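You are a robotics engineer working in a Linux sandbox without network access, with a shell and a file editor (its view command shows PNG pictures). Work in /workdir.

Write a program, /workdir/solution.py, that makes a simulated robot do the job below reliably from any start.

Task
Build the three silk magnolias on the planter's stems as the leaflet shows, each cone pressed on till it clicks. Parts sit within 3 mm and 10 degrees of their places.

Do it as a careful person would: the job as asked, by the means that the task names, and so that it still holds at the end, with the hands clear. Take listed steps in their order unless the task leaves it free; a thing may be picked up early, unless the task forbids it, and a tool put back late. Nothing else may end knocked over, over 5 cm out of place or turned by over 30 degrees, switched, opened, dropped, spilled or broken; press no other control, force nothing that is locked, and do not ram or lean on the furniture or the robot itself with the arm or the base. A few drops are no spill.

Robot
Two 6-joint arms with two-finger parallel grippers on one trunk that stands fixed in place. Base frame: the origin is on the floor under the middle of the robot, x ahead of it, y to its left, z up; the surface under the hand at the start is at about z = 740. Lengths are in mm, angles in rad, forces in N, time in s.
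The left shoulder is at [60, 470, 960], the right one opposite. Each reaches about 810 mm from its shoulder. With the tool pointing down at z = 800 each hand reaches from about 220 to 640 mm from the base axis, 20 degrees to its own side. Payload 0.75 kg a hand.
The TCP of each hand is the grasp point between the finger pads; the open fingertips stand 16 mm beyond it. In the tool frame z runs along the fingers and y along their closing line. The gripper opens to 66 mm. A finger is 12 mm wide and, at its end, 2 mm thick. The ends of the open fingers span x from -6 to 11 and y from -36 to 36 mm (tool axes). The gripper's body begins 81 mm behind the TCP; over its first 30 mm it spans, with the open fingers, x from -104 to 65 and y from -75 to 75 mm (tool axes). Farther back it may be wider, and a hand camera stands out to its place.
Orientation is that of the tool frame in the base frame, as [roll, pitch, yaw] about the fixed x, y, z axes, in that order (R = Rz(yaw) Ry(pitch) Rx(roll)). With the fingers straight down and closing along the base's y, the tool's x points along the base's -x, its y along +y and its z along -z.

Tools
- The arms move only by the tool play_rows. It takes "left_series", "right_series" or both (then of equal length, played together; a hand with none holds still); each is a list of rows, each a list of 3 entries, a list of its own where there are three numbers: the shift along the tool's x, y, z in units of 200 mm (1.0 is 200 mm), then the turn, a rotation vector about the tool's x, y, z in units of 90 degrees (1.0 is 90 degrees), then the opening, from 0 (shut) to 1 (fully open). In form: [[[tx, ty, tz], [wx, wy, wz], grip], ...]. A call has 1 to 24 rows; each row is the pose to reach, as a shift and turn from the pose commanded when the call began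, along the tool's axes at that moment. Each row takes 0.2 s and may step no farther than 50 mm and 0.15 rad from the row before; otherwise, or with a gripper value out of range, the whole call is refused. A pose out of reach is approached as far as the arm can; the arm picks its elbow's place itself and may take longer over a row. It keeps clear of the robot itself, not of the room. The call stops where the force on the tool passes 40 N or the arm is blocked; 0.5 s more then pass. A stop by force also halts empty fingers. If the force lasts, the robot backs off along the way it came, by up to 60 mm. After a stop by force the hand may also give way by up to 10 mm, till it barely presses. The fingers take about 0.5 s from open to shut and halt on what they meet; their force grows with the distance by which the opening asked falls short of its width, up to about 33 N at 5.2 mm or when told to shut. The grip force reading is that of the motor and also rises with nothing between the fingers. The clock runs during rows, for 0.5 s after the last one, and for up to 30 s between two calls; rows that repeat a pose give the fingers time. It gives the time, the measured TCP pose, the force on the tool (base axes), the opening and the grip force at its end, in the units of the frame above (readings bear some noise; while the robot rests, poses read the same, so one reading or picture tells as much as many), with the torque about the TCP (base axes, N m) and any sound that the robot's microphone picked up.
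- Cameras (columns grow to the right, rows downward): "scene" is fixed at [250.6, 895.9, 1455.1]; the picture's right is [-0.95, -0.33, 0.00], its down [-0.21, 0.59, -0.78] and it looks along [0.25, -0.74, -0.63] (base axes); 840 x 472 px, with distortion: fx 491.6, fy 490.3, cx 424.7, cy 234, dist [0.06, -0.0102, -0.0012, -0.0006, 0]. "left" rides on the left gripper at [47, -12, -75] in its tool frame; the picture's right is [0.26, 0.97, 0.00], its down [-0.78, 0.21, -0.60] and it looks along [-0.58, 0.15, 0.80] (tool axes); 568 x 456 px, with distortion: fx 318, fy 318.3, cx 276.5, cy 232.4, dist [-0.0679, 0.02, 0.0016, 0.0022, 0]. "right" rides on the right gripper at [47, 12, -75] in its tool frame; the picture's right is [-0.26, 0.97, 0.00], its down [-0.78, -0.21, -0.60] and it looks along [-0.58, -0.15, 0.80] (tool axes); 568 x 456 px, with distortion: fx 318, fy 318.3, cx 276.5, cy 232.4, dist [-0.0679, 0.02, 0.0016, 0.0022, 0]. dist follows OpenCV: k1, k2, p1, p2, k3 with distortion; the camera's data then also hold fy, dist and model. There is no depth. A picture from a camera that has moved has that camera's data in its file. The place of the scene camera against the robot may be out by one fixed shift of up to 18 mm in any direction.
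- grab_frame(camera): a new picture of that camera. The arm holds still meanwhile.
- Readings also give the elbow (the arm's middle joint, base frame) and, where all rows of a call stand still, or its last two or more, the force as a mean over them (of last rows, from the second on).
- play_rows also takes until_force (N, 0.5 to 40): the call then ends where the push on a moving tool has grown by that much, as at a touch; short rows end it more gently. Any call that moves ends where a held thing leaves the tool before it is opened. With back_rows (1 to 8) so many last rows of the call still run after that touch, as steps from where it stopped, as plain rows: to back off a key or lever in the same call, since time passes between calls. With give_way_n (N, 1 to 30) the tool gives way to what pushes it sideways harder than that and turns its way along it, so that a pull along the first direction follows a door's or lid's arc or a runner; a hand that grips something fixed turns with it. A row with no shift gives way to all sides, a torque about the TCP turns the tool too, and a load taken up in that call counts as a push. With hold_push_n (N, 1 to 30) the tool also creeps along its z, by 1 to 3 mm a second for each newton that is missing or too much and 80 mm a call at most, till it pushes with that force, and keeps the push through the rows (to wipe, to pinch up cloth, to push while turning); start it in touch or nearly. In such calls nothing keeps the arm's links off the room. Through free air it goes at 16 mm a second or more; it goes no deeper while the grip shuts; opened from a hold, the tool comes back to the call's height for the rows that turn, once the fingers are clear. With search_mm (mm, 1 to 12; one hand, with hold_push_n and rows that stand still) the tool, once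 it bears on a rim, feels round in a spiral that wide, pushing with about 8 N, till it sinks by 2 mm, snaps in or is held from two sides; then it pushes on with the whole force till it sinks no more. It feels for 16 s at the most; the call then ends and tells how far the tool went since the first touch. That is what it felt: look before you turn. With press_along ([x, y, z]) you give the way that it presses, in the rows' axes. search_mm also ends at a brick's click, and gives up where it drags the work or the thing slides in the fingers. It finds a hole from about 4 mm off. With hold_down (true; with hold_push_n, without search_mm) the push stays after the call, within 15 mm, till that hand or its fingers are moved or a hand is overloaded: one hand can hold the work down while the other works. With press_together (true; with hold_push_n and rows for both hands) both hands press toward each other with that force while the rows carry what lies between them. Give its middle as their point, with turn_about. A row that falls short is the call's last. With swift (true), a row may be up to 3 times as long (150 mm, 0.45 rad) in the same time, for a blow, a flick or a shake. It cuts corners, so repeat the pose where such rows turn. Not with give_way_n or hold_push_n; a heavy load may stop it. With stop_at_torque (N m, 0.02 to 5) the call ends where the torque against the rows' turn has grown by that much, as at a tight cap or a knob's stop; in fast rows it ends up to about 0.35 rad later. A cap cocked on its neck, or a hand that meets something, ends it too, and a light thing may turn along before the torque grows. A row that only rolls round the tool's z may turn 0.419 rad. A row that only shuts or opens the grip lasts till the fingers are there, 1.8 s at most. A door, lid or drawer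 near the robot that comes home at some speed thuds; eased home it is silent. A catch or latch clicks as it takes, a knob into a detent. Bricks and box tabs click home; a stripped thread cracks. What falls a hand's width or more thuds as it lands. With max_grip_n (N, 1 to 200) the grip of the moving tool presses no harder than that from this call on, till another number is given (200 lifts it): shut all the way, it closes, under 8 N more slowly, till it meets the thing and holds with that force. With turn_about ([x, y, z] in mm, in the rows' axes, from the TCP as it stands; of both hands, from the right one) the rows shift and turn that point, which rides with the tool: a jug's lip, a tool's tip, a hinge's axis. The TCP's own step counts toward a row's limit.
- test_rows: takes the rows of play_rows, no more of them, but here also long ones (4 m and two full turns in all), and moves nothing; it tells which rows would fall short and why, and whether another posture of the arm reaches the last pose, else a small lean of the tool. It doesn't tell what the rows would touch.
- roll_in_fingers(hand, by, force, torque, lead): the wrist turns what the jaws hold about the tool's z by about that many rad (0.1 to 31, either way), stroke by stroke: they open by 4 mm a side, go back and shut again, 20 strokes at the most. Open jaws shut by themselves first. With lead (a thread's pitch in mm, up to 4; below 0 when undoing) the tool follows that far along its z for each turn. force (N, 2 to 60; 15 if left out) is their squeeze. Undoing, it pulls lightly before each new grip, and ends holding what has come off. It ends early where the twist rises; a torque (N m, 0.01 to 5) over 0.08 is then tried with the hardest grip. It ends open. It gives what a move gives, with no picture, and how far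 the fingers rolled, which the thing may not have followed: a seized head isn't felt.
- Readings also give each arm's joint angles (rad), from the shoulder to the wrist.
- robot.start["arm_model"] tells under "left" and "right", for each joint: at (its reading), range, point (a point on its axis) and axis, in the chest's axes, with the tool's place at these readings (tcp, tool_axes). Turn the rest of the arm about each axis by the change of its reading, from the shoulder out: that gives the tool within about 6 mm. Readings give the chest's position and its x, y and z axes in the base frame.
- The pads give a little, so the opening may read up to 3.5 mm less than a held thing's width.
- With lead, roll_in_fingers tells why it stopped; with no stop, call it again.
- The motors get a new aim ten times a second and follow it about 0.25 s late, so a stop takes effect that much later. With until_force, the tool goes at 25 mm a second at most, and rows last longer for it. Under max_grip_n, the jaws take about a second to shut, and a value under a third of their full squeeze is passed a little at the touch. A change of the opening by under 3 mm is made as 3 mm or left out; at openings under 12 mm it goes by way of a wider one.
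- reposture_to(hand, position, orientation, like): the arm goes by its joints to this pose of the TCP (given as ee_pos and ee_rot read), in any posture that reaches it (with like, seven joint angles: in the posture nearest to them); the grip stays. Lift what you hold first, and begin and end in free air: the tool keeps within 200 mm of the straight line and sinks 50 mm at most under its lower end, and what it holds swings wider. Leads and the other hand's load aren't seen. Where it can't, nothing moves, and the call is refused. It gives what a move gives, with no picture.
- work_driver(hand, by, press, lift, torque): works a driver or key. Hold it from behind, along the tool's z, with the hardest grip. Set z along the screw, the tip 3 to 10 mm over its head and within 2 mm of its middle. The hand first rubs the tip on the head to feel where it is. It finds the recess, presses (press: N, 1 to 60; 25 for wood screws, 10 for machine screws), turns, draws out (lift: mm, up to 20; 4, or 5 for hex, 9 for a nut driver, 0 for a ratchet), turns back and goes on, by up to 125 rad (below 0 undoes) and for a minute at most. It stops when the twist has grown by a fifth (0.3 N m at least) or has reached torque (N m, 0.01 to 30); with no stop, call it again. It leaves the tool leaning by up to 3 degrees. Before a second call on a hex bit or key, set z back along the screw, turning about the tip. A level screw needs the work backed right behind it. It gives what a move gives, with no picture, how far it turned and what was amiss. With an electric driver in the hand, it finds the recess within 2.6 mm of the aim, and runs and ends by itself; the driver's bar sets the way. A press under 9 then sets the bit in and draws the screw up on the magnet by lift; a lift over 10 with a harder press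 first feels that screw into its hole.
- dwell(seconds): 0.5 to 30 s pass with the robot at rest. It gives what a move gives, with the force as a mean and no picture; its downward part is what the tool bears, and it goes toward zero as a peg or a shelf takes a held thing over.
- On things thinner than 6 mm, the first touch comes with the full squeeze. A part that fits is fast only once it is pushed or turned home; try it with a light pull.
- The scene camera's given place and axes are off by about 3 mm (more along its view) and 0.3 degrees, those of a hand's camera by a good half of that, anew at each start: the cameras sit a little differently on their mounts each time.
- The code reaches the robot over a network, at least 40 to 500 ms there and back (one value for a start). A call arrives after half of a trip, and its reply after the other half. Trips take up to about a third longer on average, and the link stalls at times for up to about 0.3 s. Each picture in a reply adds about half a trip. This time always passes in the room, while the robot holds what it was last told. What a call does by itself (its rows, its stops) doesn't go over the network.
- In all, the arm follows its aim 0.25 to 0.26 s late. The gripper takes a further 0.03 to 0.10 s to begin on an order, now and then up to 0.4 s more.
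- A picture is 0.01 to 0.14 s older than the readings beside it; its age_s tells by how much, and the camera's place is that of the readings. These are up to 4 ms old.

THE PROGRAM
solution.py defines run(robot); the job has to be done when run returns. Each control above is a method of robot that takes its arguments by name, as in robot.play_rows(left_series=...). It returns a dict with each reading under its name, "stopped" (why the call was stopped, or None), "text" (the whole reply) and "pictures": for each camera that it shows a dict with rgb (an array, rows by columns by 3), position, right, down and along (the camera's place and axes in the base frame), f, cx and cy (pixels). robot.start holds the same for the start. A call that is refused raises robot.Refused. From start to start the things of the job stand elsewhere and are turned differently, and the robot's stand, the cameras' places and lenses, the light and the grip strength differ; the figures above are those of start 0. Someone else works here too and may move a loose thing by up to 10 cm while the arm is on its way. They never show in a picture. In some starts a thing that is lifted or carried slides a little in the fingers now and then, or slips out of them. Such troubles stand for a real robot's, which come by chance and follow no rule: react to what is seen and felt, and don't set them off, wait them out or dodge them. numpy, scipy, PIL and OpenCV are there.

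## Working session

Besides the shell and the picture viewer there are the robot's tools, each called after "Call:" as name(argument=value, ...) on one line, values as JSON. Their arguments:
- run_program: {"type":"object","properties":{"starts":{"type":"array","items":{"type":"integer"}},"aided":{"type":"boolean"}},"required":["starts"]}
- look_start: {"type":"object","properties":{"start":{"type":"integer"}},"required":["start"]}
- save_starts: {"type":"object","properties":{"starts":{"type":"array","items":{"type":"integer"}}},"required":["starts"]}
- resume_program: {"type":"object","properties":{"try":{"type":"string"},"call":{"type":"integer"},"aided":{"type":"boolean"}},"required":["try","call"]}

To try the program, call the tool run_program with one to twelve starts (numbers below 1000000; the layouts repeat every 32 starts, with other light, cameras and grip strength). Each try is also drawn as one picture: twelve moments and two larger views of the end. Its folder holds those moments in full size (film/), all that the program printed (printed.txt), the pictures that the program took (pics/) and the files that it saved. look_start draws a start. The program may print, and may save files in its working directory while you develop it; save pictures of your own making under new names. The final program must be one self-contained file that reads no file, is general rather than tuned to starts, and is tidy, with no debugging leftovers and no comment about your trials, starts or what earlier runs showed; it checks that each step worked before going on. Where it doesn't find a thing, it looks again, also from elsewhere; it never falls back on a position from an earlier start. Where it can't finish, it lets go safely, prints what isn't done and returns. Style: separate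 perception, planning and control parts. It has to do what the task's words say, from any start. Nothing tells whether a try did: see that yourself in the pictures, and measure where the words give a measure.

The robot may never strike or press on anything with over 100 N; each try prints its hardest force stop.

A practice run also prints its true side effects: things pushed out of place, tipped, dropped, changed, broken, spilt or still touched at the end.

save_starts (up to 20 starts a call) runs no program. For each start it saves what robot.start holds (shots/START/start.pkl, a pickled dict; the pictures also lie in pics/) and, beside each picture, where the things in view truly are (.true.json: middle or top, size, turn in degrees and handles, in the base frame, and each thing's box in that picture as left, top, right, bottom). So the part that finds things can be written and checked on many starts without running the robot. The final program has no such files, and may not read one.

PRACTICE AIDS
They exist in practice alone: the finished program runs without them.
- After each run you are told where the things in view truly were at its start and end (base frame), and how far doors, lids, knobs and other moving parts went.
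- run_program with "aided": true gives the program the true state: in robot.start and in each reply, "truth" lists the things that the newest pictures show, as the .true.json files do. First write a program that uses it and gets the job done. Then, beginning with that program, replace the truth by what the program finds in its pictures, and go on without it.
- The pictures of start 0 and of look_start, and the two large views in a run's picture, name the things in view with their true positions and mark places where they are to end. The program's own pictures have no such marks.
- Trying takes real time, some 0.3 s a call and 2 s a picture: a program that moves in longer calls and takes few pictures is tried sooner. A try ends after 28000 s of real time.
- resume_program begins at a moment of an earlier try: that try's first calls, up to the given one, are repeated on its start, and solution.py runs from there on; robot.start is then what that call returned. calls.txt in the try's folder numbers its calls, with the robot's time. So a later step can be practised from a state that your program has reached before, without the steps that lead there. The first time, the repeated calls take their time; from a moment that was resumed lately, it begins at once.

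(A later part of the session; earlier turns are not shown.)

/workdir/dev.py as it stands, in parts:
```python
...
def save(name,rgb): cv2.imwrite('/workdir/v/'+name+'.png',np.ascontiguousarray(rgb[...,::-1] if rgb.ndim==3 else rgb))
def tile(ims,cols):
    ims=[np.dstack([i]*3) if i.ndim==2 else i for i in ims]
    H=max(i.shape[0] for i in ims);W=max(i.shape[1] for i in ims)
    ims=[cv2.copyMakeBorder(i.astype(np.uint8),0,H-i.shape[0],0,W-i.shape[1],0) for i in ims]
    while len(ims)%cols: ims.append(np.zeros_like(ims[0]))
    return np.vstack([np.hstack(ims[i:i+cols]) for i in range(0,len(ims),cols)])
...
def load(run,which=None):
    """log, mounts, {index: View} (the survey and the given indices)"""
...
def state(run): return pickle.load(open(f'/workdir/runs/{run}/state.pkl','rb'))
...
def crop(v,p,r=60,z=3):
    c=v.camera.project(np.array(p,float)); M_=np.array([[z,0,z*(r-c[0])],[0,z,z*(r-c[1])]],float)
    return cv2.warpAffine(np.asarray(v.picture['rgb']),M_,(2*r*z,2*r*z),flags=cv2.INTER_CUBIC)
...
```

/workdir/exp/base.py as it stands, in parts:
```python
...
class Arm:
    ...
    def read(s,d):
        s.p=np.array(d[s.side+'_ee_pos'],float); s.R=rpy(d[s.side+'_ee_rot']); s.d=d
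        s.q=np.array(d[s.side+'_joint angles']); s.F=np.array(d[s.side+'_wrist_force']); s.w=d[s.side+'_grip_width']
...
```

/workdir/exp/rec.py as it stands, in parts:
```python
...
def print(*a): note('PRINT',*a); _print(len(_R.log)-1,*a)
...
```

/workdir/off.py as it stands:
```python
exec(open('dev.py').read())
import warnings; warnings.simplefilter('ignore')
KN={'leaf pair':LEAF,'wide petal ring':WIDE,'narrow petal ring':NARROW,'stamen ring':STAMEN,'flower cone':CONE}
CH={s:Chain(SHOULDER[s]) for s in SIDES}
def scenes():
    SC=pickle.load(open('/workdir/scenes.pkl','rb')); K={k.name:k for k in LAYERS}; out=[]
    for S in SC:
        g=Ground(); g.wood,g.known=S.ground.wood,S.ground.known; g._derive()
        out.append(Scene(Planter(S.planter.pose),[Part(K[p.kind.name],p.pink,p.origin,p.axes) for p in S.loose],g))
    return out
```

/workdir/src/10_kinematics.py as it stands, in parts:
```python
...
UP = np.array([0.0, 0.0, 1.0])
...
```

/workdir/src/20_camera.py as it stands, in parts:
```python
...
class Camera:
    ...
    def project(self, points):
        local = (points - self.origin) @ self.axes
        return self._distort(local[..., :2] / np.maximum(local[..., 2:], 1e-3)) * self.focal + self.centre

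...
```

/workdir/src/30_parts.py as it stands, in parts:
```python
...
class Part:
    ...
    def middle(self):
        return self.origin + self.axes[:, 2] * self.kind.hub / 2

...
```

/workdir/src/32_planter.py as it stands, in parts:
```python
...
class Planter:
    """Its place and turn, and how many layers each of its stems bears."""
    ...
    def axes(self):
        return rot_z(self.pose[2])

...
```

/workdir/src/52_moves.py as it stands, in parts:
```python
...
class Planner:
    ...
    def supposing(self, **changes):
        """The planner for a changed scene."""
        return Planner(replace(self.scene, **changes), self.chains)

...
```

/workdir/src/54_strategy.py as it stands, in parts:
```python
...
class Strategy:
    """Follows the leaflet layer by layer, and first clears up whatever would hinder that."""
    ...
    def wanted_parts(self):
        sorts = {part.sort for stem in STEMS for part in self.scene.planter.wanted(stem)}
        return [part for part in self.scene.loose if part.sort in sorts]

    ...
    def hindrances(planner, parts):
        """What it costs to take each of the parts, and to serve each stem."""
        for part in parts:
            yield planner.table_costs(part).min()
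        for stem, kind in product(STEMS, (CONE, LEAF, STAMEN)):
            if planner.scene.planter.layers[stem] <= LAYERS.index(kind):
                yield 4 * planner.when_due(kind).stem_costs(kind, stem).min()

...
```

```bash
cd /workdir && export OMP_NUM_THREADS=1 && cat > t.py <<'E'
exec(open('off.py').read())
SC=scenes()
for s in map(int,sys.argv[1:]):
    S=SC[s]; st=Strategy(S,CH); parts=st.wanted_parts()
    costs=list(st.hindrances(st.alone,parts))
    if max(costs)<6: continue
    stuck=[p for p,c in zip(parts,costs) if c>=6]
    print(s,np.round(S.planter.pose[:2]),np.round(np.degrees(S.planter.pose[2])),[(p.kind.name[0],np.round(p.middle[:2]),round(c,1)) for p,c in zip(parts,costs) if c>=6],'stems %.1f'%max(costs[15:]))
    for name,way in (('axial',S.planter.axes[:2,0]),('lateral',S.planter.axes[:2,1])):
      o=[]
      for d in (-140,-120,-100,-80,-60,-40,-20,20,40,60,80,100,120,140):
        if name=='lateral' and d*way[0]>0: continue
        pose=S.planter.pose+np.r_[d*way,0]
        c=list(st.hindrances(st.alone.supposing(planter=Planter(pose)),stuck))
        o.append('%d:%s/%s'%(d,'%.0f'%max(c[:len(stuck)],default=0),'%.0f'%max(c[len(stuck):])))
      print('   ',name,' '.join(o).replace('inf','-'),flush=True)
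E
python3 t.py $(seq 0 2 30) > o1.txt & python3 t.py $(seq 1 2 31) > o2.txt; wait; cat o1.txt o2.txt | sed 's/np.float64//g; s/array//g'
```

```text
0 [612. 124.] 97.0 [] stems inf
    axial -140:0/- -120:0/- -100:0/11 -80:0/8 -60:0/5 -40:0/8 -20:0/9 20:0/- 40:0/13 60:0/8 80:0/5 100:0/4 120:0/3 140:0/2
    lateral 20:0/8 40:0/5 60:0/3 80:0/2 100:0/1 120:0/1 140:0/1
2 [519. -52.] -94.0 [('c', ([628., -35.]), (inf))] stems 1.5
    axial -140:-/1 -120:-/2 -100:-/2 -80:-/2 -60:-/2 -40:-/2 -20:-/2 20:-/1 40:-/1 60:-/1 80:-/2 100:-/2 120:-/2 140:-/1
    lateral -140:3/1 -120:3/1 -100:3/1 -80:6/2 -60:10/2 -40:-/2 -20:-/2
6 [523. 117.] 91.0 [('c', ([619.,  52.]), (inf))] stems 1.4
    axial -140:-/2 -120:-/2 -100:-/2 -80:-/2 -60:-/2 -40:-/1 -20:-/1 20:-/2 40:-/2 60:-/2 80:-/1 100:-/2 120:-/2 140:10/2
    lateral 20:-/1 40:9/1 60:5/2 80:3/2 100:2/2 120:2/2 140:2/2
14 [513. -22.] -5.0 [] stems inf
    axial -140:0/2 -120:0/2 -100:0/3 -80:0/4 -60:0/6 -40:0/10 -20:0/16 20:0/- 40:0/- 60:0/- 80:0/- 100:0/- 120:0/- 140:0/-
    lateral -140:0/2 -120:0/3 -100:0/4 -80:0/6 -60:0/10 -40:0/13 -20:0/18
26 [583. 118.] 112.0 [] stems inf
    axial -140:0/- -120:0/- -100:0/10 -80:0/8 -60:0/9 -40:0/10 -20:0/- 20:0/- 40:0/- 60:0/11 80:0/5 100:0/3 120:0/2 140:0/2
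    lateral 20:0/8 40:0/5 60:0/3 80:0/2 100:0/1 120:0/1 140:0/2
28 [511.  70.] -91.0 [('c', ([628., -29.]), (inf))] stems 1.5
    axial -140:4/1 -120:4/1 -100:4/1 -80:4/2 -60:4/1 -40:5/1 -20:-/1 20:-/2 40:-/2 60:-/2 80:-/2 100:-/2 120:-/2 140:-/2
    lateral -140:4/1 -120:4/1 -100:4/1 -80:4/2 -60:4/2 -40:4/2 -20:5/2
3 [605. -78.] -106.0 [] stems 8.2
    axial -140:0/10 -120:0/16 -100:0/- -80:0/- -60:0/12 -40:0/8 -20:0/7 20:0/10 40:0/- 60:0/- 80:0/- 100:0/12 120:0/6 140:0/4
    lateral -140:0/2 -120:0/2 -100:0/1 -80:0/1 -60:0/2 -40:0/3 -20:0/5
5 [520.  71.] -1.0 [] stems inf
    axial -140:0/2 -120:0/2 -100:0/2 -80:0/3 -60:0/4 -40:0/6 -20:0/13 20:0/- 40:0/- 60:0/- 80:0/- 100:0/- 120:0/- 140:0/-
    lateral -140:0/- -120:0/- -100:0/- -80:0/- -60:0/- -40:0/- -20:0/-
11 [531.  17.] -91.0 [('c', ([627., -34.]), (inf))] stems 2.0
    axial -140:7/2 -120:7/2 -100:8/1 -80:-/1 -60:-/1 -40:-/2 -20:-/2 20:-/2 40:-/2 60:-/2 80:-/2 100:-/1 120:-/1 140:-/2
    lateral -140:7/1 -120:7/1 -100:7/1 -80:7/1 -60:7/2 -40:-/2 -20:-/2
13 [550. 125.] -93.0 [('c', ([669., 119.]), (inf)), ('c', ([665., 193.]), (6.4))] stems 2.2
    axial -140:-/2 -120:-/2 -100:-/2 -80:-/2 -60:-/2 -40:-/2 -20:-/3 20:-/2 40:-/2 60:-/2 80:-/2 100:-/2 120:-/3 140:8/2
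    lateral -140:5/2 -120:5/2 -100:5/2 -80:5/1 -60:5/1 -40:8/1 -20:-/1
21 [536.  74.] -93.0 [('l', ([645.,  43.]), (inf))] stems 1.5
    axial -140:-/2 -120:-/1 -100:-/2 -80:-/2 -60:-/2 -40:-/1 -20:-/1 20:-/2 40:-/2 60:-/2 80:-/2 100:-/2 120:-/2 140:-/1
    lateral -140:3/1 -120:4/2 -100:5/2 -80:5/2 -60:5/2 -40:-/2 -20:-/2
```

```bash
cd /workdir && export OMP_NUM_THREADS=1 && cat > t.py <<'E'
exec(open('dev.py').read())
L,M,V=load('017_start13',list(range(54,64)))
S,H=state('017_start13'); P=Planter(S[min(S)]['planter'][0])
c=P.foot+UP*110
vs=sorted(V.values(),key=lambda v:-np.linalg.norm((v.camera.origin-c)[:2])/ (v.camera.origin[2]-800))
ims=[]
for v in vs:
    px=v.camera.project(c)
    if 100<px[0]<470 and 60<px[1]<400: ims.append(crop(v,c,r=130,z=2)); print(v.index,v.camera.origin)
save('a',tile(ims[:4],2))
E
python3 t.py; cat src/56_lookouts.py; sed -n 66,130p src/32_planter.py
```

```text
35 [ 472.84 -206.28 1100.82]
27 [ 365.04  -22.28 1113.15]
61 [ 392.31  263.01 1135.85]
63 [ 353.13  105.56 1118.04]
10 [ 441.04  217.05 1111.22]
14 [ 498.84  270.49 1147.75]
16 [ 472.33  212.5  1099.06]
22 [ 488.46   51.37 1106.89]
59 [ 500.29  218.   1137.34]
57 [ 576.47  169.36 1076.79]


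# =============================================================================
# Planning: where to look from
# =============================================================================

def lookout(side, reach, angle, height, azimuth, tilt):
    """A posture with the hand in the air; the angles are in degrees and count toward the other arm."""
    mirror = 1 if side == "right" else -1
    position = SHOULDER[side] * [1, 1, 0] + reach * heading(deg(mirror * angle)) + UP * height
    return Chain(SHOULDER[side]).inverse(position, hand_axes(deg(mirror * (angle + azimuth)), deg(tilt)))


REST = (300, 5, 1070, -120, -25)
# These look over an arm's half of the table with the wrist in varied postures, as calibration needs.
SURVEY = ((370, 15, 1020, -30, 40), (560, 55, 1020, -45, 40), (470, 35, 1020, -60, 30),
          (540, 15, 1020, -75, 30), (500, 25, 1050, -90, 30), (530, 35, 1020, -135, 0),
          (550, 30, 1050, 165, -20), (510, 20, 1020, 105, 20), (590, 45, 1020, 45, 30))


class Lookouts:
    """Chooses postures from which the hand cameras see given points."""

    def __init__(self, samples):
        """Takes a picture of each hand, to know which part of it the open fingers leave free."""
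        self.samples, self.postures = samples, {}
        for side in SIDES:
            q = np.array([lookout(side, *values) for values in product(
                (320, 420, 510, 590), range(-10, 75, 14), (990, 1050), range(0, 360, 30), (-10, 15, 40))])
            self.postures[side] = q[(joint_margin(q) > 0.08) & (q[:, 2] > 0.9)]

    def best(self, scene, points, weights, shunned):
        """The side and posture that show most of the weighted points from none of the shunned places,
        which points they show, and where the camera then is."""
        options = []
        for side, sample in self.samples.items():
            mount, q = sample.mount, self.postures[side]
            eyes, axes = mount.camera_pose(q - mount.offsets)
            usable = Room(scene).clearance(mount.chain, q, 66.0) > 25
            for place in shunned:
                usable &= np.linalg.norm(eyes - place, axis=1) > 70
            q, eyes, axes = q[usable], eyes[usable, None], axes[usable]
            local = (points - eyes) @ axes
            pixels = local[..., :2] / np.maximum(local[..., 2:], 1) * sample.camera.focal + sample.camera.centre
            free = np.pad(np.isfinite(sample.image[..., 0]), 1)
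            free = cv2.erode(free.astype(np.uint8), np.ones((41, 41), np.uint8)) > 0
            columns, rows = np.moveaxis(np.clip(pixels, 0, np.array(free.shape[::-1]) - 1).astype(int), -1, 0)
            seen = free[rows, columns] & good_sight(eyes, points) & scene.planter.shows(eyes, points)
            gains = (seen * unit(eyes - points)[..., 2] * (900 - np.linalg.norm(eyes - points, axis=2))) @ weights
            k = np.argmax(gains)
            options.append((gains[k], side, q[k], seen[k], eyes[k, 0]))
        return max(options, key=lambda option: option[0])[1:]
            return [Outline(planter.foot + corners @ planter.axes.T, darkness,
                            lambda view, points: planter.shows(view.camera.origin, points))]

        return fit_outlines(views, model, self.pose, [10, 10, 0.1], (10, 6, 4, 3, 2))


def seek_planter(views):
    """The rough pose (x, y, yaw) of the oblong of dark soil."""
    step = 4.0
    grid = level_grid(WORK_LOW, WORK_HIGH, step, TABLE + Planter.SOIL[2])
    tints = np.stack([view.tints(grid) for view in views], 1)
    soil = (is_green(tints).sum(0) - is_wood(tints).sum(0)) / (np.isfinite(tints[0]).sum(0) + 0.5)
    cells = level_grid((-144, -144), (145, 145), step, 0.0)
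    best = (-np.inf, None)
    for yaw in deg(np.arange(0, 180, 3)):
        inside = (abs(cells @ rot_z(yaw))[..., :2] < Planter.SOIL[:2]).all(-1)
        score = cv2.filter2D(soil, -1, inside / inside.sum(), borderType=cv2.BORDER_CONSTANT)
        if score.max() > best[0]:
            best = score.max(), np.array([*grid.reshape(-1, 3)[np.argmax(score), :2], yaw])
    return best[1]


def find_planter(views, before=None):
    """The planter that the pictures show, or None; its stems keep the names they had `before`."""
    guesses = [Planter(seek_planter(views))]
    if before:
        guesses[0].pose[2] = before.pose[2] + wrap(guesses[0].pose[2] - before.pose[2], np.pi)
        guesses = [Planter(guesses[0].pose, before.layers), before]
    best = max((guess.fit(views) for guess in guesses), key=lambda fit: fit.found)
    return Planter(best.values, guesses[0].layers) if best.share > 0.5 and best.found > 100 else None


def find_pin_through_hole(view, expected):
    """The tip of a pin, a dark spot in the hole of the part that is held just over it; or None."""
    grid = level_grid(expected - 6, expected + 6, 0.2, expected[2])
    light = np.nan_to_num(view.tints(grid)[0], nan=3.0)
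    radius = np.hypot(*np.mgrid[-14:15, -14:15]) * 0.2
    spot, halo = radius < 1.4, (radius > 2.1) & (radius < 2.8)
    depth = cv2.filter2D(light, -1, halo / halo.sum() - spot / spot.sum())
    depth[np.linalg.norm(grid - expected, axis=2) > 3.2] = 0
    return grid.reshape(-1, 3)[np.argmax(depth)] if depth.max() > 0.6 else None


def find_pin_over_stamens(view, expected):
    """The tip of a pin that stands out of a stamen ring near `expected`, or None."""
    def disc(shift):
        return [Outline(expected + [*shift, 0] + lathe([(9.1, -9.0)], 32))]

    def pin(shift):
        return [Outline(expected + [*shift, 0] + lathe([(3.0, -8.0), (3.0, -2.6), (1.9, 0.0)]), blueness,
                        lambda _, points: points[:, 2] > expected[2] - 6.5)]

    grid = level_grid(expected - 20, expected + 20, 0.5, expected[2] - 9)
    yellow = ndimage.binary_fill_holes(is_yellow(view.tints(grid)))
    if not 180 < yellow.sum() / 4 < 650:
        return None
    ring = fit_outlines([view], disc, (grid[yellow].mean(0) - expected)[:2], [3, 3], (6, 4, 3, 2), 2.0)
    tip = fit_outlines([view], pin, ring.values, [1, 1], (4, 3, 2), 1.5, 3.0)
    if ring.share < 0.6:
        return None
    return expected + [*(0.3 * ring.values + 0.7 * tip.values if tip.share > 0.6 else ring.values), 0]
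```

View /workdir/v/a.png

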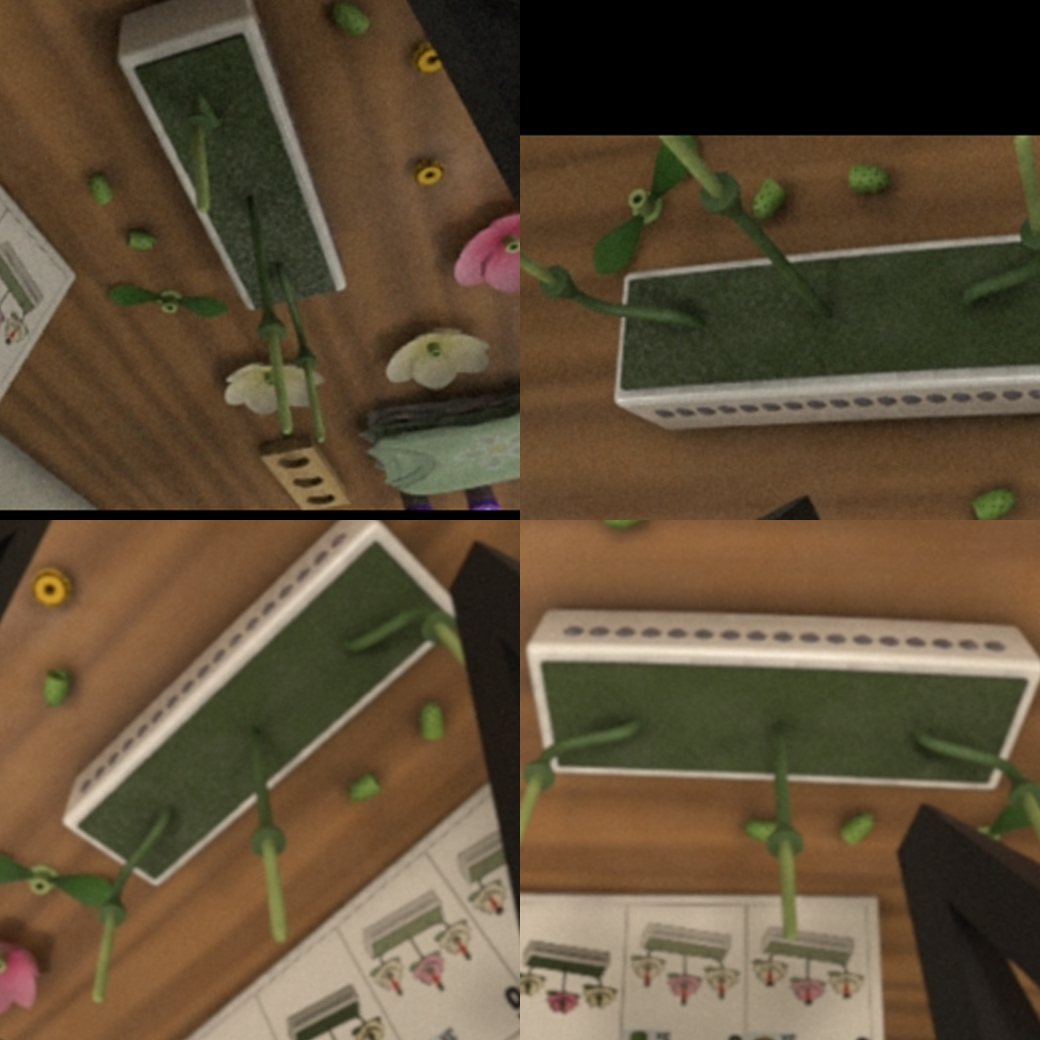

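```bash
cd /workdir && wc -l src/* && cat src/00_head.py && cat src/54_strategy.py
```

```text
    15 src/00_head.py
   132 src/10_kinematics.py
   305 src/20_camera.py
   361 src/30_parts.py
   126 src/32_planter.py
    53 src/35_calibrate.py
   140 src/40_scene.py
    86 src/50_room.py
   257 src/52_moves.py
   146 src/54_strategy.py
    52 src/56_lookouts.py
   248 src/60_arm.py
   321 src/62_hand.py
   169 src/70_job.py
  2411 total
"""Builds the three silk magnolias on the planter's stems.

Lengths are in mm and angles in rad, in the robot's base frame.
"""
from collections import Counter
from dataclasses import dataclass, field, replace
from functools import cache
from itertools import permutations, product

import cv2
import numpy as np
from scipy import ndimage
from scipy.cluster.hierarchy import fclusterdata
from scipy.spatial.transform import Rotation



# =============================================================================
# Planning: what to do next
# =============================================================================

@dataclass
class Shift:
    """One arm takes the planter by its middle pin and slides it to a pose where all is in reach."""
    side: str
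    axes: np.ndarray        # the hand's, as it takes hold
    pose: np.ndarray
    swept: list             # the blocks that the box passes through
    blockers: list          # the parts that lie in its way

    HOVER = 35.0

    @staticmethod
    def grip_point(planter):
        return planter.tip(0) - UP * (11.0 if planter.layers[0] < 3 else 6.5)


class Strategy:
    """Follows the leaflet layer by layer, and first clears up whatever would hinder that."""

    def __init__(self, scene, chains):
        self.scene, self.planner = scene, Planner(scene, chains)
        self.alone = self.planner.supposing(loose=[])       # as if a part had no neighbours

    def next_step(self, may_shift):
        """The next Move or Shift, or None if nothing more can be done."""
        return ((may_shift and self.rearrangement(6.0)) or self.rescue() or self.assembly()
                or (may_shift and self.rearrangement(2.5)) or None)

    def wanted_parts(self):
        sorts = {part.sort for stem in STEMS for part in self.scene.planter.wanted(stem)}
        return [part for part in self.scene.loose if part.sort in sorts]

    def assembly(self):
        """The next move for the lowest layer that can go on."""
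        planter, planner = self.scene.planter, self.planner
        for layer, kind in enumerate(LAYERS):
            stems = [stem for stem in STEMS if planter.layers[stem] == layer]
            pairs = [(part, stem) for stem in stems for part in self.scene.loose
                     if part.sort == planter.place(stem, kind).sort]
            costs = {pair: min(move.cost, 12) if (move := planner.direct(*pair)) else 12 for pair in pairs}

            def outlook(pair):
                """The cost of the whole layer if it begins with this pair."""
                parts, rest = list({p for p, _ in pairs} - {pair[0]}), [s for s in stems if s != pair[1]]
                return costs[pair] + min(sum(costs.get(other, 30) for other in zip(order, rest))
                                         for order in permutations(parts + [None] * len(rest), len(rest)))

            pairs.sort(key=lambda pair: outlook(pair) + 0.1 * costs[pair])
            for group in ([pair for pair in pairs if pair[1]], [pair for pair in pairs if not pair[1]]):
                for part, stem in group:
                    if move := planner.move_for(part, stem):
                        return move
                for part, stem in group:
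                    if move := planner.make_room(part, lambda other: other.move_for(part, stem)):
                        return move
        return None

    def rescue(self):
        """The move that takes a part from where the growing flowers would shut it in, or None."""
        for part in self.wanted_parts():
            now = self.alone.table_costs(part).min()
            if part.relays == 0 and self.alone.when_due(part.kind).table_costs(part).min() > now + 2.5:
                move = self.planner.relay(part) or self.planner.make_room(part, lambda other: other.relay(part))
                if move:
                    return move
        return None

    @staticmethod
    def hindrances(planner, parts):
        """What it costs to take each of the parts, and to serve each stem."""
        for part in parts:
            yield planner.table_costs(part).min()
        for stem, kind in product(STEMS, (CONE, LEAF, STAMEN)):
            if planner.scene.planter.layers[stem] <= LAYERS.index(kind):
                yield 4 * planner.when_due(kind).stem_costs(kind, stem).min()

    def rearrangement(self, limit):
        """If a part or a stem costs more than the limit: the planter's shift, or a move that clears its way."""
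        planter, parts = self.scene.planter, self.wanted_parts()
        costs = list(self.hindrances(self.alone, parts))
        if max(costs, default=0) < limit or planter.layers[0] > LAYERS.index(STAMEN):
            return None
        stuck = [part for part, cost in zip(parts, costs) if cost >= limit]
        for shift in self.shifts(stuck, min(max(costs) - limit / 3, 14.0)):
            if not shift.blockers:
                return shift
            for part in shift.blockers:
                def clear(planner):
                    return planner.relay(part, shunned=[np.add(block, [0, 0, 0, 0, 0, 15, 0]) for block in shift.swept])
                if move := clear(self.planner) or self.planner.make_room(part, clear):
                    return move
        return None

    def slides(self, stuck):
        """The ways in which the planter could slide over the table: (effort, pose, swept blocks, blockers)."""
        scene, planter = self.scene, self.scene.planter
        outline = level_grid((-150, -50), (151, 51), 10.0, 0.0).reshape(-1, 3)
        outlines = [part.middle + circle(16) * [part.kind.radius, 16 if part.kind is LEAF else part.kind.radius, 0]
                    @ rot_z(part.yaw).T for part in scene.loose]
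        for length, way, twist in product(range(25, 116, 15), deg(np.arange(0, 360, 20)), deg([0, -12, 12, -24, 24])):
            if abs(twist) > length / 150:
                continue
            change = np.array([*length * heading(way)[:2], twist])
            poses = [planter.pose + change * share for share in (0.35, 0.7, 1.0, (1.0, 1.0, 0.5))]
            under = np.array([[*pose[:2], 0] + outline @ rot_z(pose[2]).T for pose in poses])
            swept = [box_block(pose) for pose in poses]
            if scene.ground.level[scene.ground.cells(under)].all():
                blockers = [part for part, rim in zip(scene.loose, outlines) if nearest_block(rim, swept).min() < 8]
                if not set(blockers) & set(stuck):
                    effort = (length / 40) ** 2 + abs(twist) / deg(12) + 2 * len(blockers)
                    yield effort, poses[2], swept, blockers

    def shifts(self, stuck, limit):
        """The best few shifts that free the stuck parts, and after which nothing costs as much as the limit."""
        planter, found = self.scene.planter, []
        axes = hand_axes(*np.meshgrid(AZIMUTHS, TILTS[TILTS >= 0]))

        def grips(placed, turned):
            positions = Shift.grip_point(placed) - turned @ PAD
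            room = Room(replace(self.scene, planter=placed), without_stem=0)
            return self.planner.pose_costs(room, 20.0, positions, turned, (0.0, Shift.HOVER))

        taking = grips(planter, axes) + ((TILTS[TILTS >= 0, None] - deg(20)) / deg(20)) ** 2
        for effort, pose, swept, blockers in sorted(self.slides(stuck), key=lambda slide: slide[0]):
            if len(found) >= 3 and effort + 4 > found[0][0]:
                break
            placed, worst = Planter(pose, planter.layers), 0.0
            near = [part for part in self.wanted_parts() if part not in blockers + stuck
                    and nearest_block(part.middle, swept[2:3]) < 130]
            for cost in self.hindrances(self.alone.supposing(planter=placed), stuck + near):
                worst = max(worst, cost)
                if worst >= limit:
                    break
            else:
                costs = taking + grips(placed, rot_z(pose[2] - planter.pose[2]) @ axes)
                best = cheapest(costs)
                if np.isfinite(costs[best]):
                    found.append((effort + 1.5 * worst, Shift(SIDES[best[0]], axes[best[1:]], pose, swept, blockers)))
                    found.sort(key=lambda pair: pair[0])
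        return [shift for _, shift in found[:4]]
```

```bash
cd /workdir && cat src/62_hand.py
```

```text
# =============================================================================
# Control: what a hand does with the parts
# =============================================================================

class PinLost(Trouble):
    """A pin isn't where it was measured."""


class Surprise(Trouble):
    """Things lie otherwise than a move was planned for, which is no fault of that move."""


class Hand:
    """The steps of the work, for one arm; each checks its outcome and raises Trouble if that is amiss."""

    PIN_GAP = 3.0                   # between a held part and the pin while they are lined up
    TURN_TOLERANCE = deg(4)
    PRESSES = range(8, 33, 4)       # N, on a cone

    def __init__(self, arm, scene, chains):
        self.arm, self.scene, self.chains = arm, scene, chains
        self.move = self.hold = None
        self.glance = None          # the last picture of the held part, and that part's pose in it
        self.clear_height = 0.0     # to which the tool must rise straight up before it goes elsewhere
        self.pin_errors = {}        # by stem: how far this arm has found the pin from where it was expected

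    @property
    def held(self):
        return self.hold.part_at(*self.arm.pose)

    @property
    def planner(self):
        return Planner(self.scene, self.chains())

    def tip(self, stem):
        return self.scene.planter.tip(stem) + self.pin_errors.get(stem, 0.0)

    def carry_out(self, move):
        self.move = move
        if move.stem is not None and move.part.kind is CONE:
            self.sight_pin(move)
        self.take(move)
        if move.stem is None:
            self.lay(move)
        elif move.part.kind is CONE:
            self.press_on(move)
        else:
            self.thread(move)

    # ---- moving about

    def approach(self, position, axes, narrowest):
        """Brings the empty hand to a pose, with the fingers as wide open as there is room for."""
        goal, room = self.arm.posture(position, axes), Room(self.scene)
        roomy = [width for width in (50.0, 38.0) if room.clearance(self.arm.mount.chain, goal[None], width)[0] > 4]
        self.arm.travel(room, goal, max([narrowest, *roomy]))

    def withdraw(self):
        """Lifts the hand straight out from among the things."""
        position, axes = self.arm.pose
        if position[2] < self.clear_height - 5:
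            try:
                self.arm.slide(np.r_[position[:2], self.clear_height], axes)
            except OutOfReach:
                self.arm.sink(position[2] - self.clear_height)
        self.clear_height = 0.0

    def park(self):
        self.withdraw()
        goal = lookout(self.arm.side, *REST)
        if abs(self.arm.q - goal).max() > 0.15:
            self.arm.travel(Room(self.scene), goal, FULL_OPENING)

    # ---- on the table

    def take(self, move):
        arm, part = self.arm, move.part
        opening = opening_for(part.kind, move.crosswise)
        position, axes = grasp_pose(part, move.azimuth, move.tilt)
        self.approach(position + UP * HOVER, axes, opening)
        self.confirm(move)
        position, axes = grasp_pose(part, move.azimuth, move.tilt)
        self.clear_height = position[2] + HOVER
        arm.slide(position + UP * 14, axes, opening=opening, free=True)
        arm.slide(position, axes, step=5)
        arm.trim(PAD, position + axes @ PAD, 1.2, 1.2, 3)
        arm.grip(0.0)
        if not self.grips():
            arm.grip(opening)
            raise Trouble(f"the fingers missed the {part}")
        self.scene.loose.remove(part)
        self.hold = Hold.of(part, *arm.pose).centred(not move.crosswise)
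        self.withdraw()
        self.inspect()

    def confirm(self, move):
        """Measures a part afresh from just over it, and checks that the move still suits it."""
        part, view = move.part, self.arm.look()
        found = refind(view, part)
        if found is None:
            self.scene.forget(part)
            raise Trouble(f"the {part} isn't where it was")
        shift, twist, known = found.middle - part.middle, wrap(found.yaw - part.yaw), len(self.scene.loose)
        part.origin, part.axes = found.origin, found.axes
        self.scene.forget_gone(view, but=part)
        if (np.linalg.norm(shift) > 5 or abs(twist) > deg(15) or len(self.scene.loose) < known
                or not self.planner.can_take(move)):
            raise Surprise(f"the {part} or its neighbours lie otherwise than planned")

    def grips(self):
        """Whether the fingers are as far apart as the part is wide."""
        kind = self.move.part.kind
        return kind.width - 4.5 < self.arm.width < (kind.hub if self.move.crosswise else kind.width) + 2.5

    def inspect(self):
        """Measures how the part sits in the fingers."""
        part = self.hold.part
        if not self.grips():
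            raise Trouble(f"the {part} has slipped")
        if self.move.crosswise:
            return
        view = self.arm.look()
        hold = fit_hold(view, self.hold)
        if hold is None:
            raise Trouble(f"the {part} doesn't sit well in the fingers")
        twist, match = find_turn([view], hold.part_at(*view.hand)) if part.kind.lobes else (0.0, 0.0)
        self.hold = replace(hold, axes=hold.axes @ rot_z(twist * (match > 0.3)))
        self.glance = view, self.hold.part_at(*view.hand)

    def carry(self, origin, axes):
        """Brings the held part through the air to a pose."""
        goal = self.arm.posture(*self.hold.hand_pose(origin, axes))
        self.arm.travel(Room(self.scene), goal, load=self.hold.balls())

    def lay(self, move):
        """Lays the held part on the table; the hand is turned as planned, however the part sits in it."""
        arm, part = self.arm, self.hold.part
        axes = grasp_pose(move.goal, settled(part.kind, move.azimuth), move.tilt)[1] @ self.hold.axes
        origin = move.goal.middle - axes[:, 2] * part.kind.hub / 2
        self.carry(origin + UP * HOVER, axes)
        self.clear_height = arm.pose[0][2]
        arm.slide(*self.hold.hand_pose(origin + UP * 10, axes), free=True)
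        self.lower(origin, axes)
        laid = Part.lying(part.kind, part.pink, self.held.middle, self.held.yaw)
        self.release()
        self.scene.loose.append(replace(laid, relays=part.relays + 1, mishaps=part.mishaps))
        self.withdraw()

    def lower(self, origin, axes):
        """Lowers the held part till it rests at its place; returns how far above that it stays."""
        for beyond in (1.0, 2.0, 2.0):
            self.arm.slide(*self.hold.hand_pose(origin - UP * beyond, axes), step=5, insist=True)
            if self.held.origin[2] < origin[2] + 1:
                break
        return self.held.origin[2] - origin[2]

    def release(self):
        kind, self.hold = self.hold.part.kind, None
        self.arm.grip(opening_for(kind, self.move.crosswise))

    # ---- on the stems

    def sight_pin(self, move):
        """Measures a pin with the empty hand, from where the cone will be held over it."""
        hold = Hold.of(move.part, *grasp_pose(move.part, move.azimuth, move.tilt))
        self.approach(*hold.hand_pose(self.tip(move.stem) + UP * PIN_HOVER, move.goal.axes), 38.0)
        tip = find_pin_over_stamens(self.arm.look(), self.tip(move.stem))
        if tip is None:
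            raise PinLost("a pin doesn't show in its stamen ring")
        self.pin_errors[move.stem] = tip - self.scene.planter.tip(move.stem)

    def line_up(self, tip, axes):
        target = tip + UP * self.PIN_GAP
        position, tool = self.hold.hand_pose(target, axes)
        if np.linalg.norm(position - self.arm.pose[0]) > 3.5:
            self.arm.slide(position, tool, step=5)
        self.arm.trim(self.hold.origin, target, 0.8, 1.5, 5)

    def aim(self, stem, axes):
        """Lines the held part's hole up with the pin that shows through it."""
        for _ in range(3):
            self.line_up(self.tip(stem), axes)
            below = self.held.origin - UP * self.PIN_GAP
            seen = find_pin_through_hole(self.arm.look(), np.r_[below[:2], self.tip(stem)[2]])
            if seen is None:
                return False
            self.pin_errors[stem] = seen - self.scene.planter.tip(stem)
            if np.linalg.norm((seen - self.held.origin)[:2]) < 0.9:
                break
        return True

    def hover(self, stem, axes):
        """Brings the held part over a pin, turned so that the hand has room to lower it; returns its axes."""
        for attempt in range(4):
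            turned = self.planner.turn_on_stem(self.move, self.hold, axes)
            if turned is None:
                break
            if attempt and np.allclose(turned, axes):
                return axes
            axes = turned
            self.carry(self.tip(stem) + UP * PIN_HOVER, axes)
            self.clear_height = self.arm.pose[0][2]
            self.inspect()
        raise Trouble(f"the {self.hold.part} sits too far askew in the fingers")

    def enter(self, stem, axes):
        """Sets the held part's hole over the pin's tip, feeling round a little if it won't go on."""
        for offset in (*np.zeros((2, 3)), *circle(5) * 1.5):
            if self.hold.part.kind is not CONE and not self.aim(stem, axes) and not self.scene.planter.confirmed:
                raise PinLost("a pin doesn't show through the hole")
            self.line_up(self.tip(stem) + offset, axes)
            for depth, force in ((self.held.origin[2] - self.tip(stem)[2] + 1, 6.0), (0.0, 5.0)):
                self.arm.sink(depth, force)
                if self.held.origin[2] < self.tip(stem)[2] - 4.5:
                    return
            self.arm.slide(*self.hold.hand_pose(self.tip(stem) + UP * 7, axes), step=5)
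            self.inspect()
            if self.planner.turn_on_stem(self.move, self.hold, axes) is None:
                raise Trouble(f"the {self.hold.part} sits too far askew in the fingers")
        raise PinLost(f"the {self.hold.part} won't go onto the pin")

    def thread(self, move):
        stem, axes = move.stem, self.hover(move.stem, move.goal.axes)
        self.enter(stem, axes)
        goal = replace(move.goal, origin=np.r_[self.tip(stem)[:2], move.goal.origin[2]], axes=axes)
        if self.lower(goal.origin, axes) > 4.5:
            raise Trouble(f"the {goal} sticks on the pin")
        self.scene.planter.add_layer(stem)
        if goal.kind.lobes:
            self.leave_straight(goal)
        else:
            self.release()
        self.withdraw()

    def leave_straight(self, goal):
        """Lets go of leaves or petals on their pin, and turns them back if they spin as it does."""
        arm = self.arm
        for _ in range(4):
            placed = self.held
            glances = [self.glance, (arm.look(), placed)] if goal.kind is NARROW else []
            self.release()
            view = arm.look()
            error = wrap(find_yaw_on_pin([*glances, (view, placed)]) - goal.yaw, 2 * np.pi / goal.kind.lobes)
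            if abs(error) < self.TURN_TOLERANCE:
                return
            placed = replace(goal, axes=rot_z(goal.yaw + error))
            self.glance = view, placed
            self.grip_again(placed, error)
            arm.slide(*self.hold.hand_pose(goal.origin + UP * 3, goal.axes), step=4)
            self.lower(goal.origin, goal.axes)
        self.release()

    def grip_again(self, placed, error):
        """Takes a part on its pin, from a side that leaves the hand room to turn it back by `error`."""
        arm, (position, axes) = self.arm, self.arm.pose

        def swung(angle):
            return placed.origin + rot_z(angle) @ (position - placed.origin), rot_z(angle) @ axes

        def ease(start):
            q = np.array([arm.mount.chain.inverse(*swung(angle)) for angle in (start, start - error)])
            gap = Room(self.scene, without_stem=self.move.stem).clearance(arm.mount.chain, q, arm.width)
            return min(joint_margin(q).min() / 0.02, gap.min()) - 5 * abs(start)

        start = max((0.0, error / 2, error), key=ease)
        if start:
            arm.slide(*swung(start), step=6)
        arm.grip(0.0)
        self.hold = Hold.of(placed, *arm.pose)

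    def press_on(self, move):
        """Sets the cone on the pin and presses ever harder till it clicks."""
        arm = self.arm
        self.enter(move.stem, self.hover(move.stem, move.goal.axes))
        arm.heard = ""
        try:
            for force in self.PRESSES:
                arm.push(-UP * force)
                if "snap" in arm.heard or np.linalg.norm(self.held.origin - move.goal.origin) > 7.5:
                    break
            arm.push(np.zeros(3))
        except Stopped:
            pass
        if "snap" not in arm.heard:
            raise Trouble("the cone didn't click")
        self.scene.planter.add_layer(move.stem)
        self.release()
        self.withdraw()

    # ---- the planter

    def shift(self, shift):
        """Takes most of the planter's weight by its middle pin, and slides it."""
        arm, planter = self.arm, self.scene.planter
        start = Shift.grip_point(planter)
        end = Shift.grip_point(Planter(shift.pose, planter.layers))
        axes = rot_z(shift.pose[2] - planter.pose[2]) @ shift.axes
        position = start - shift.axes @ PAD
        self.approach(position + UP * Shift.HOVER, shift.axes, 20.0)
        self.clear_height = position[2] + Shift.HOVER
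        arm.slide(position, shift.axes, step=6, opening=20.0)
        arm.trim(PAD, start, 1.0, 2.0, 3)
        arm.grip(0.0)
        try:
            if not 3 < arm.width < 8:
                raise PinLost("the fingers missed the middle pin")
            for force in (5.5, 11.0):
                arm.push(UP * force)
            arm.slide(end - axes @ PAD, axes, step=4)
            short = (end - arm.pose[0] - arm.pose[1] @ PAD) * [1, 1, 0]
            arm.slide(end + 1.5 * short / max(np.linalg.norm(short) / 12, 1) - axes @ PAD, axes, step=4)
            position, axes = arm.pose
            arm.slide(np.r_[position[:2], (end - axes @ PAD)[2]], axes)
            for force in (5.5, 0.0):
                arm.push(UP * force)
        finally:
            arm.grip(20.0)
        planter.pose = np.r_[(arm.pose[0] + arm.pose[1] @ PAD)[:2], shift.pose[2]]
        self.withdraw()
```

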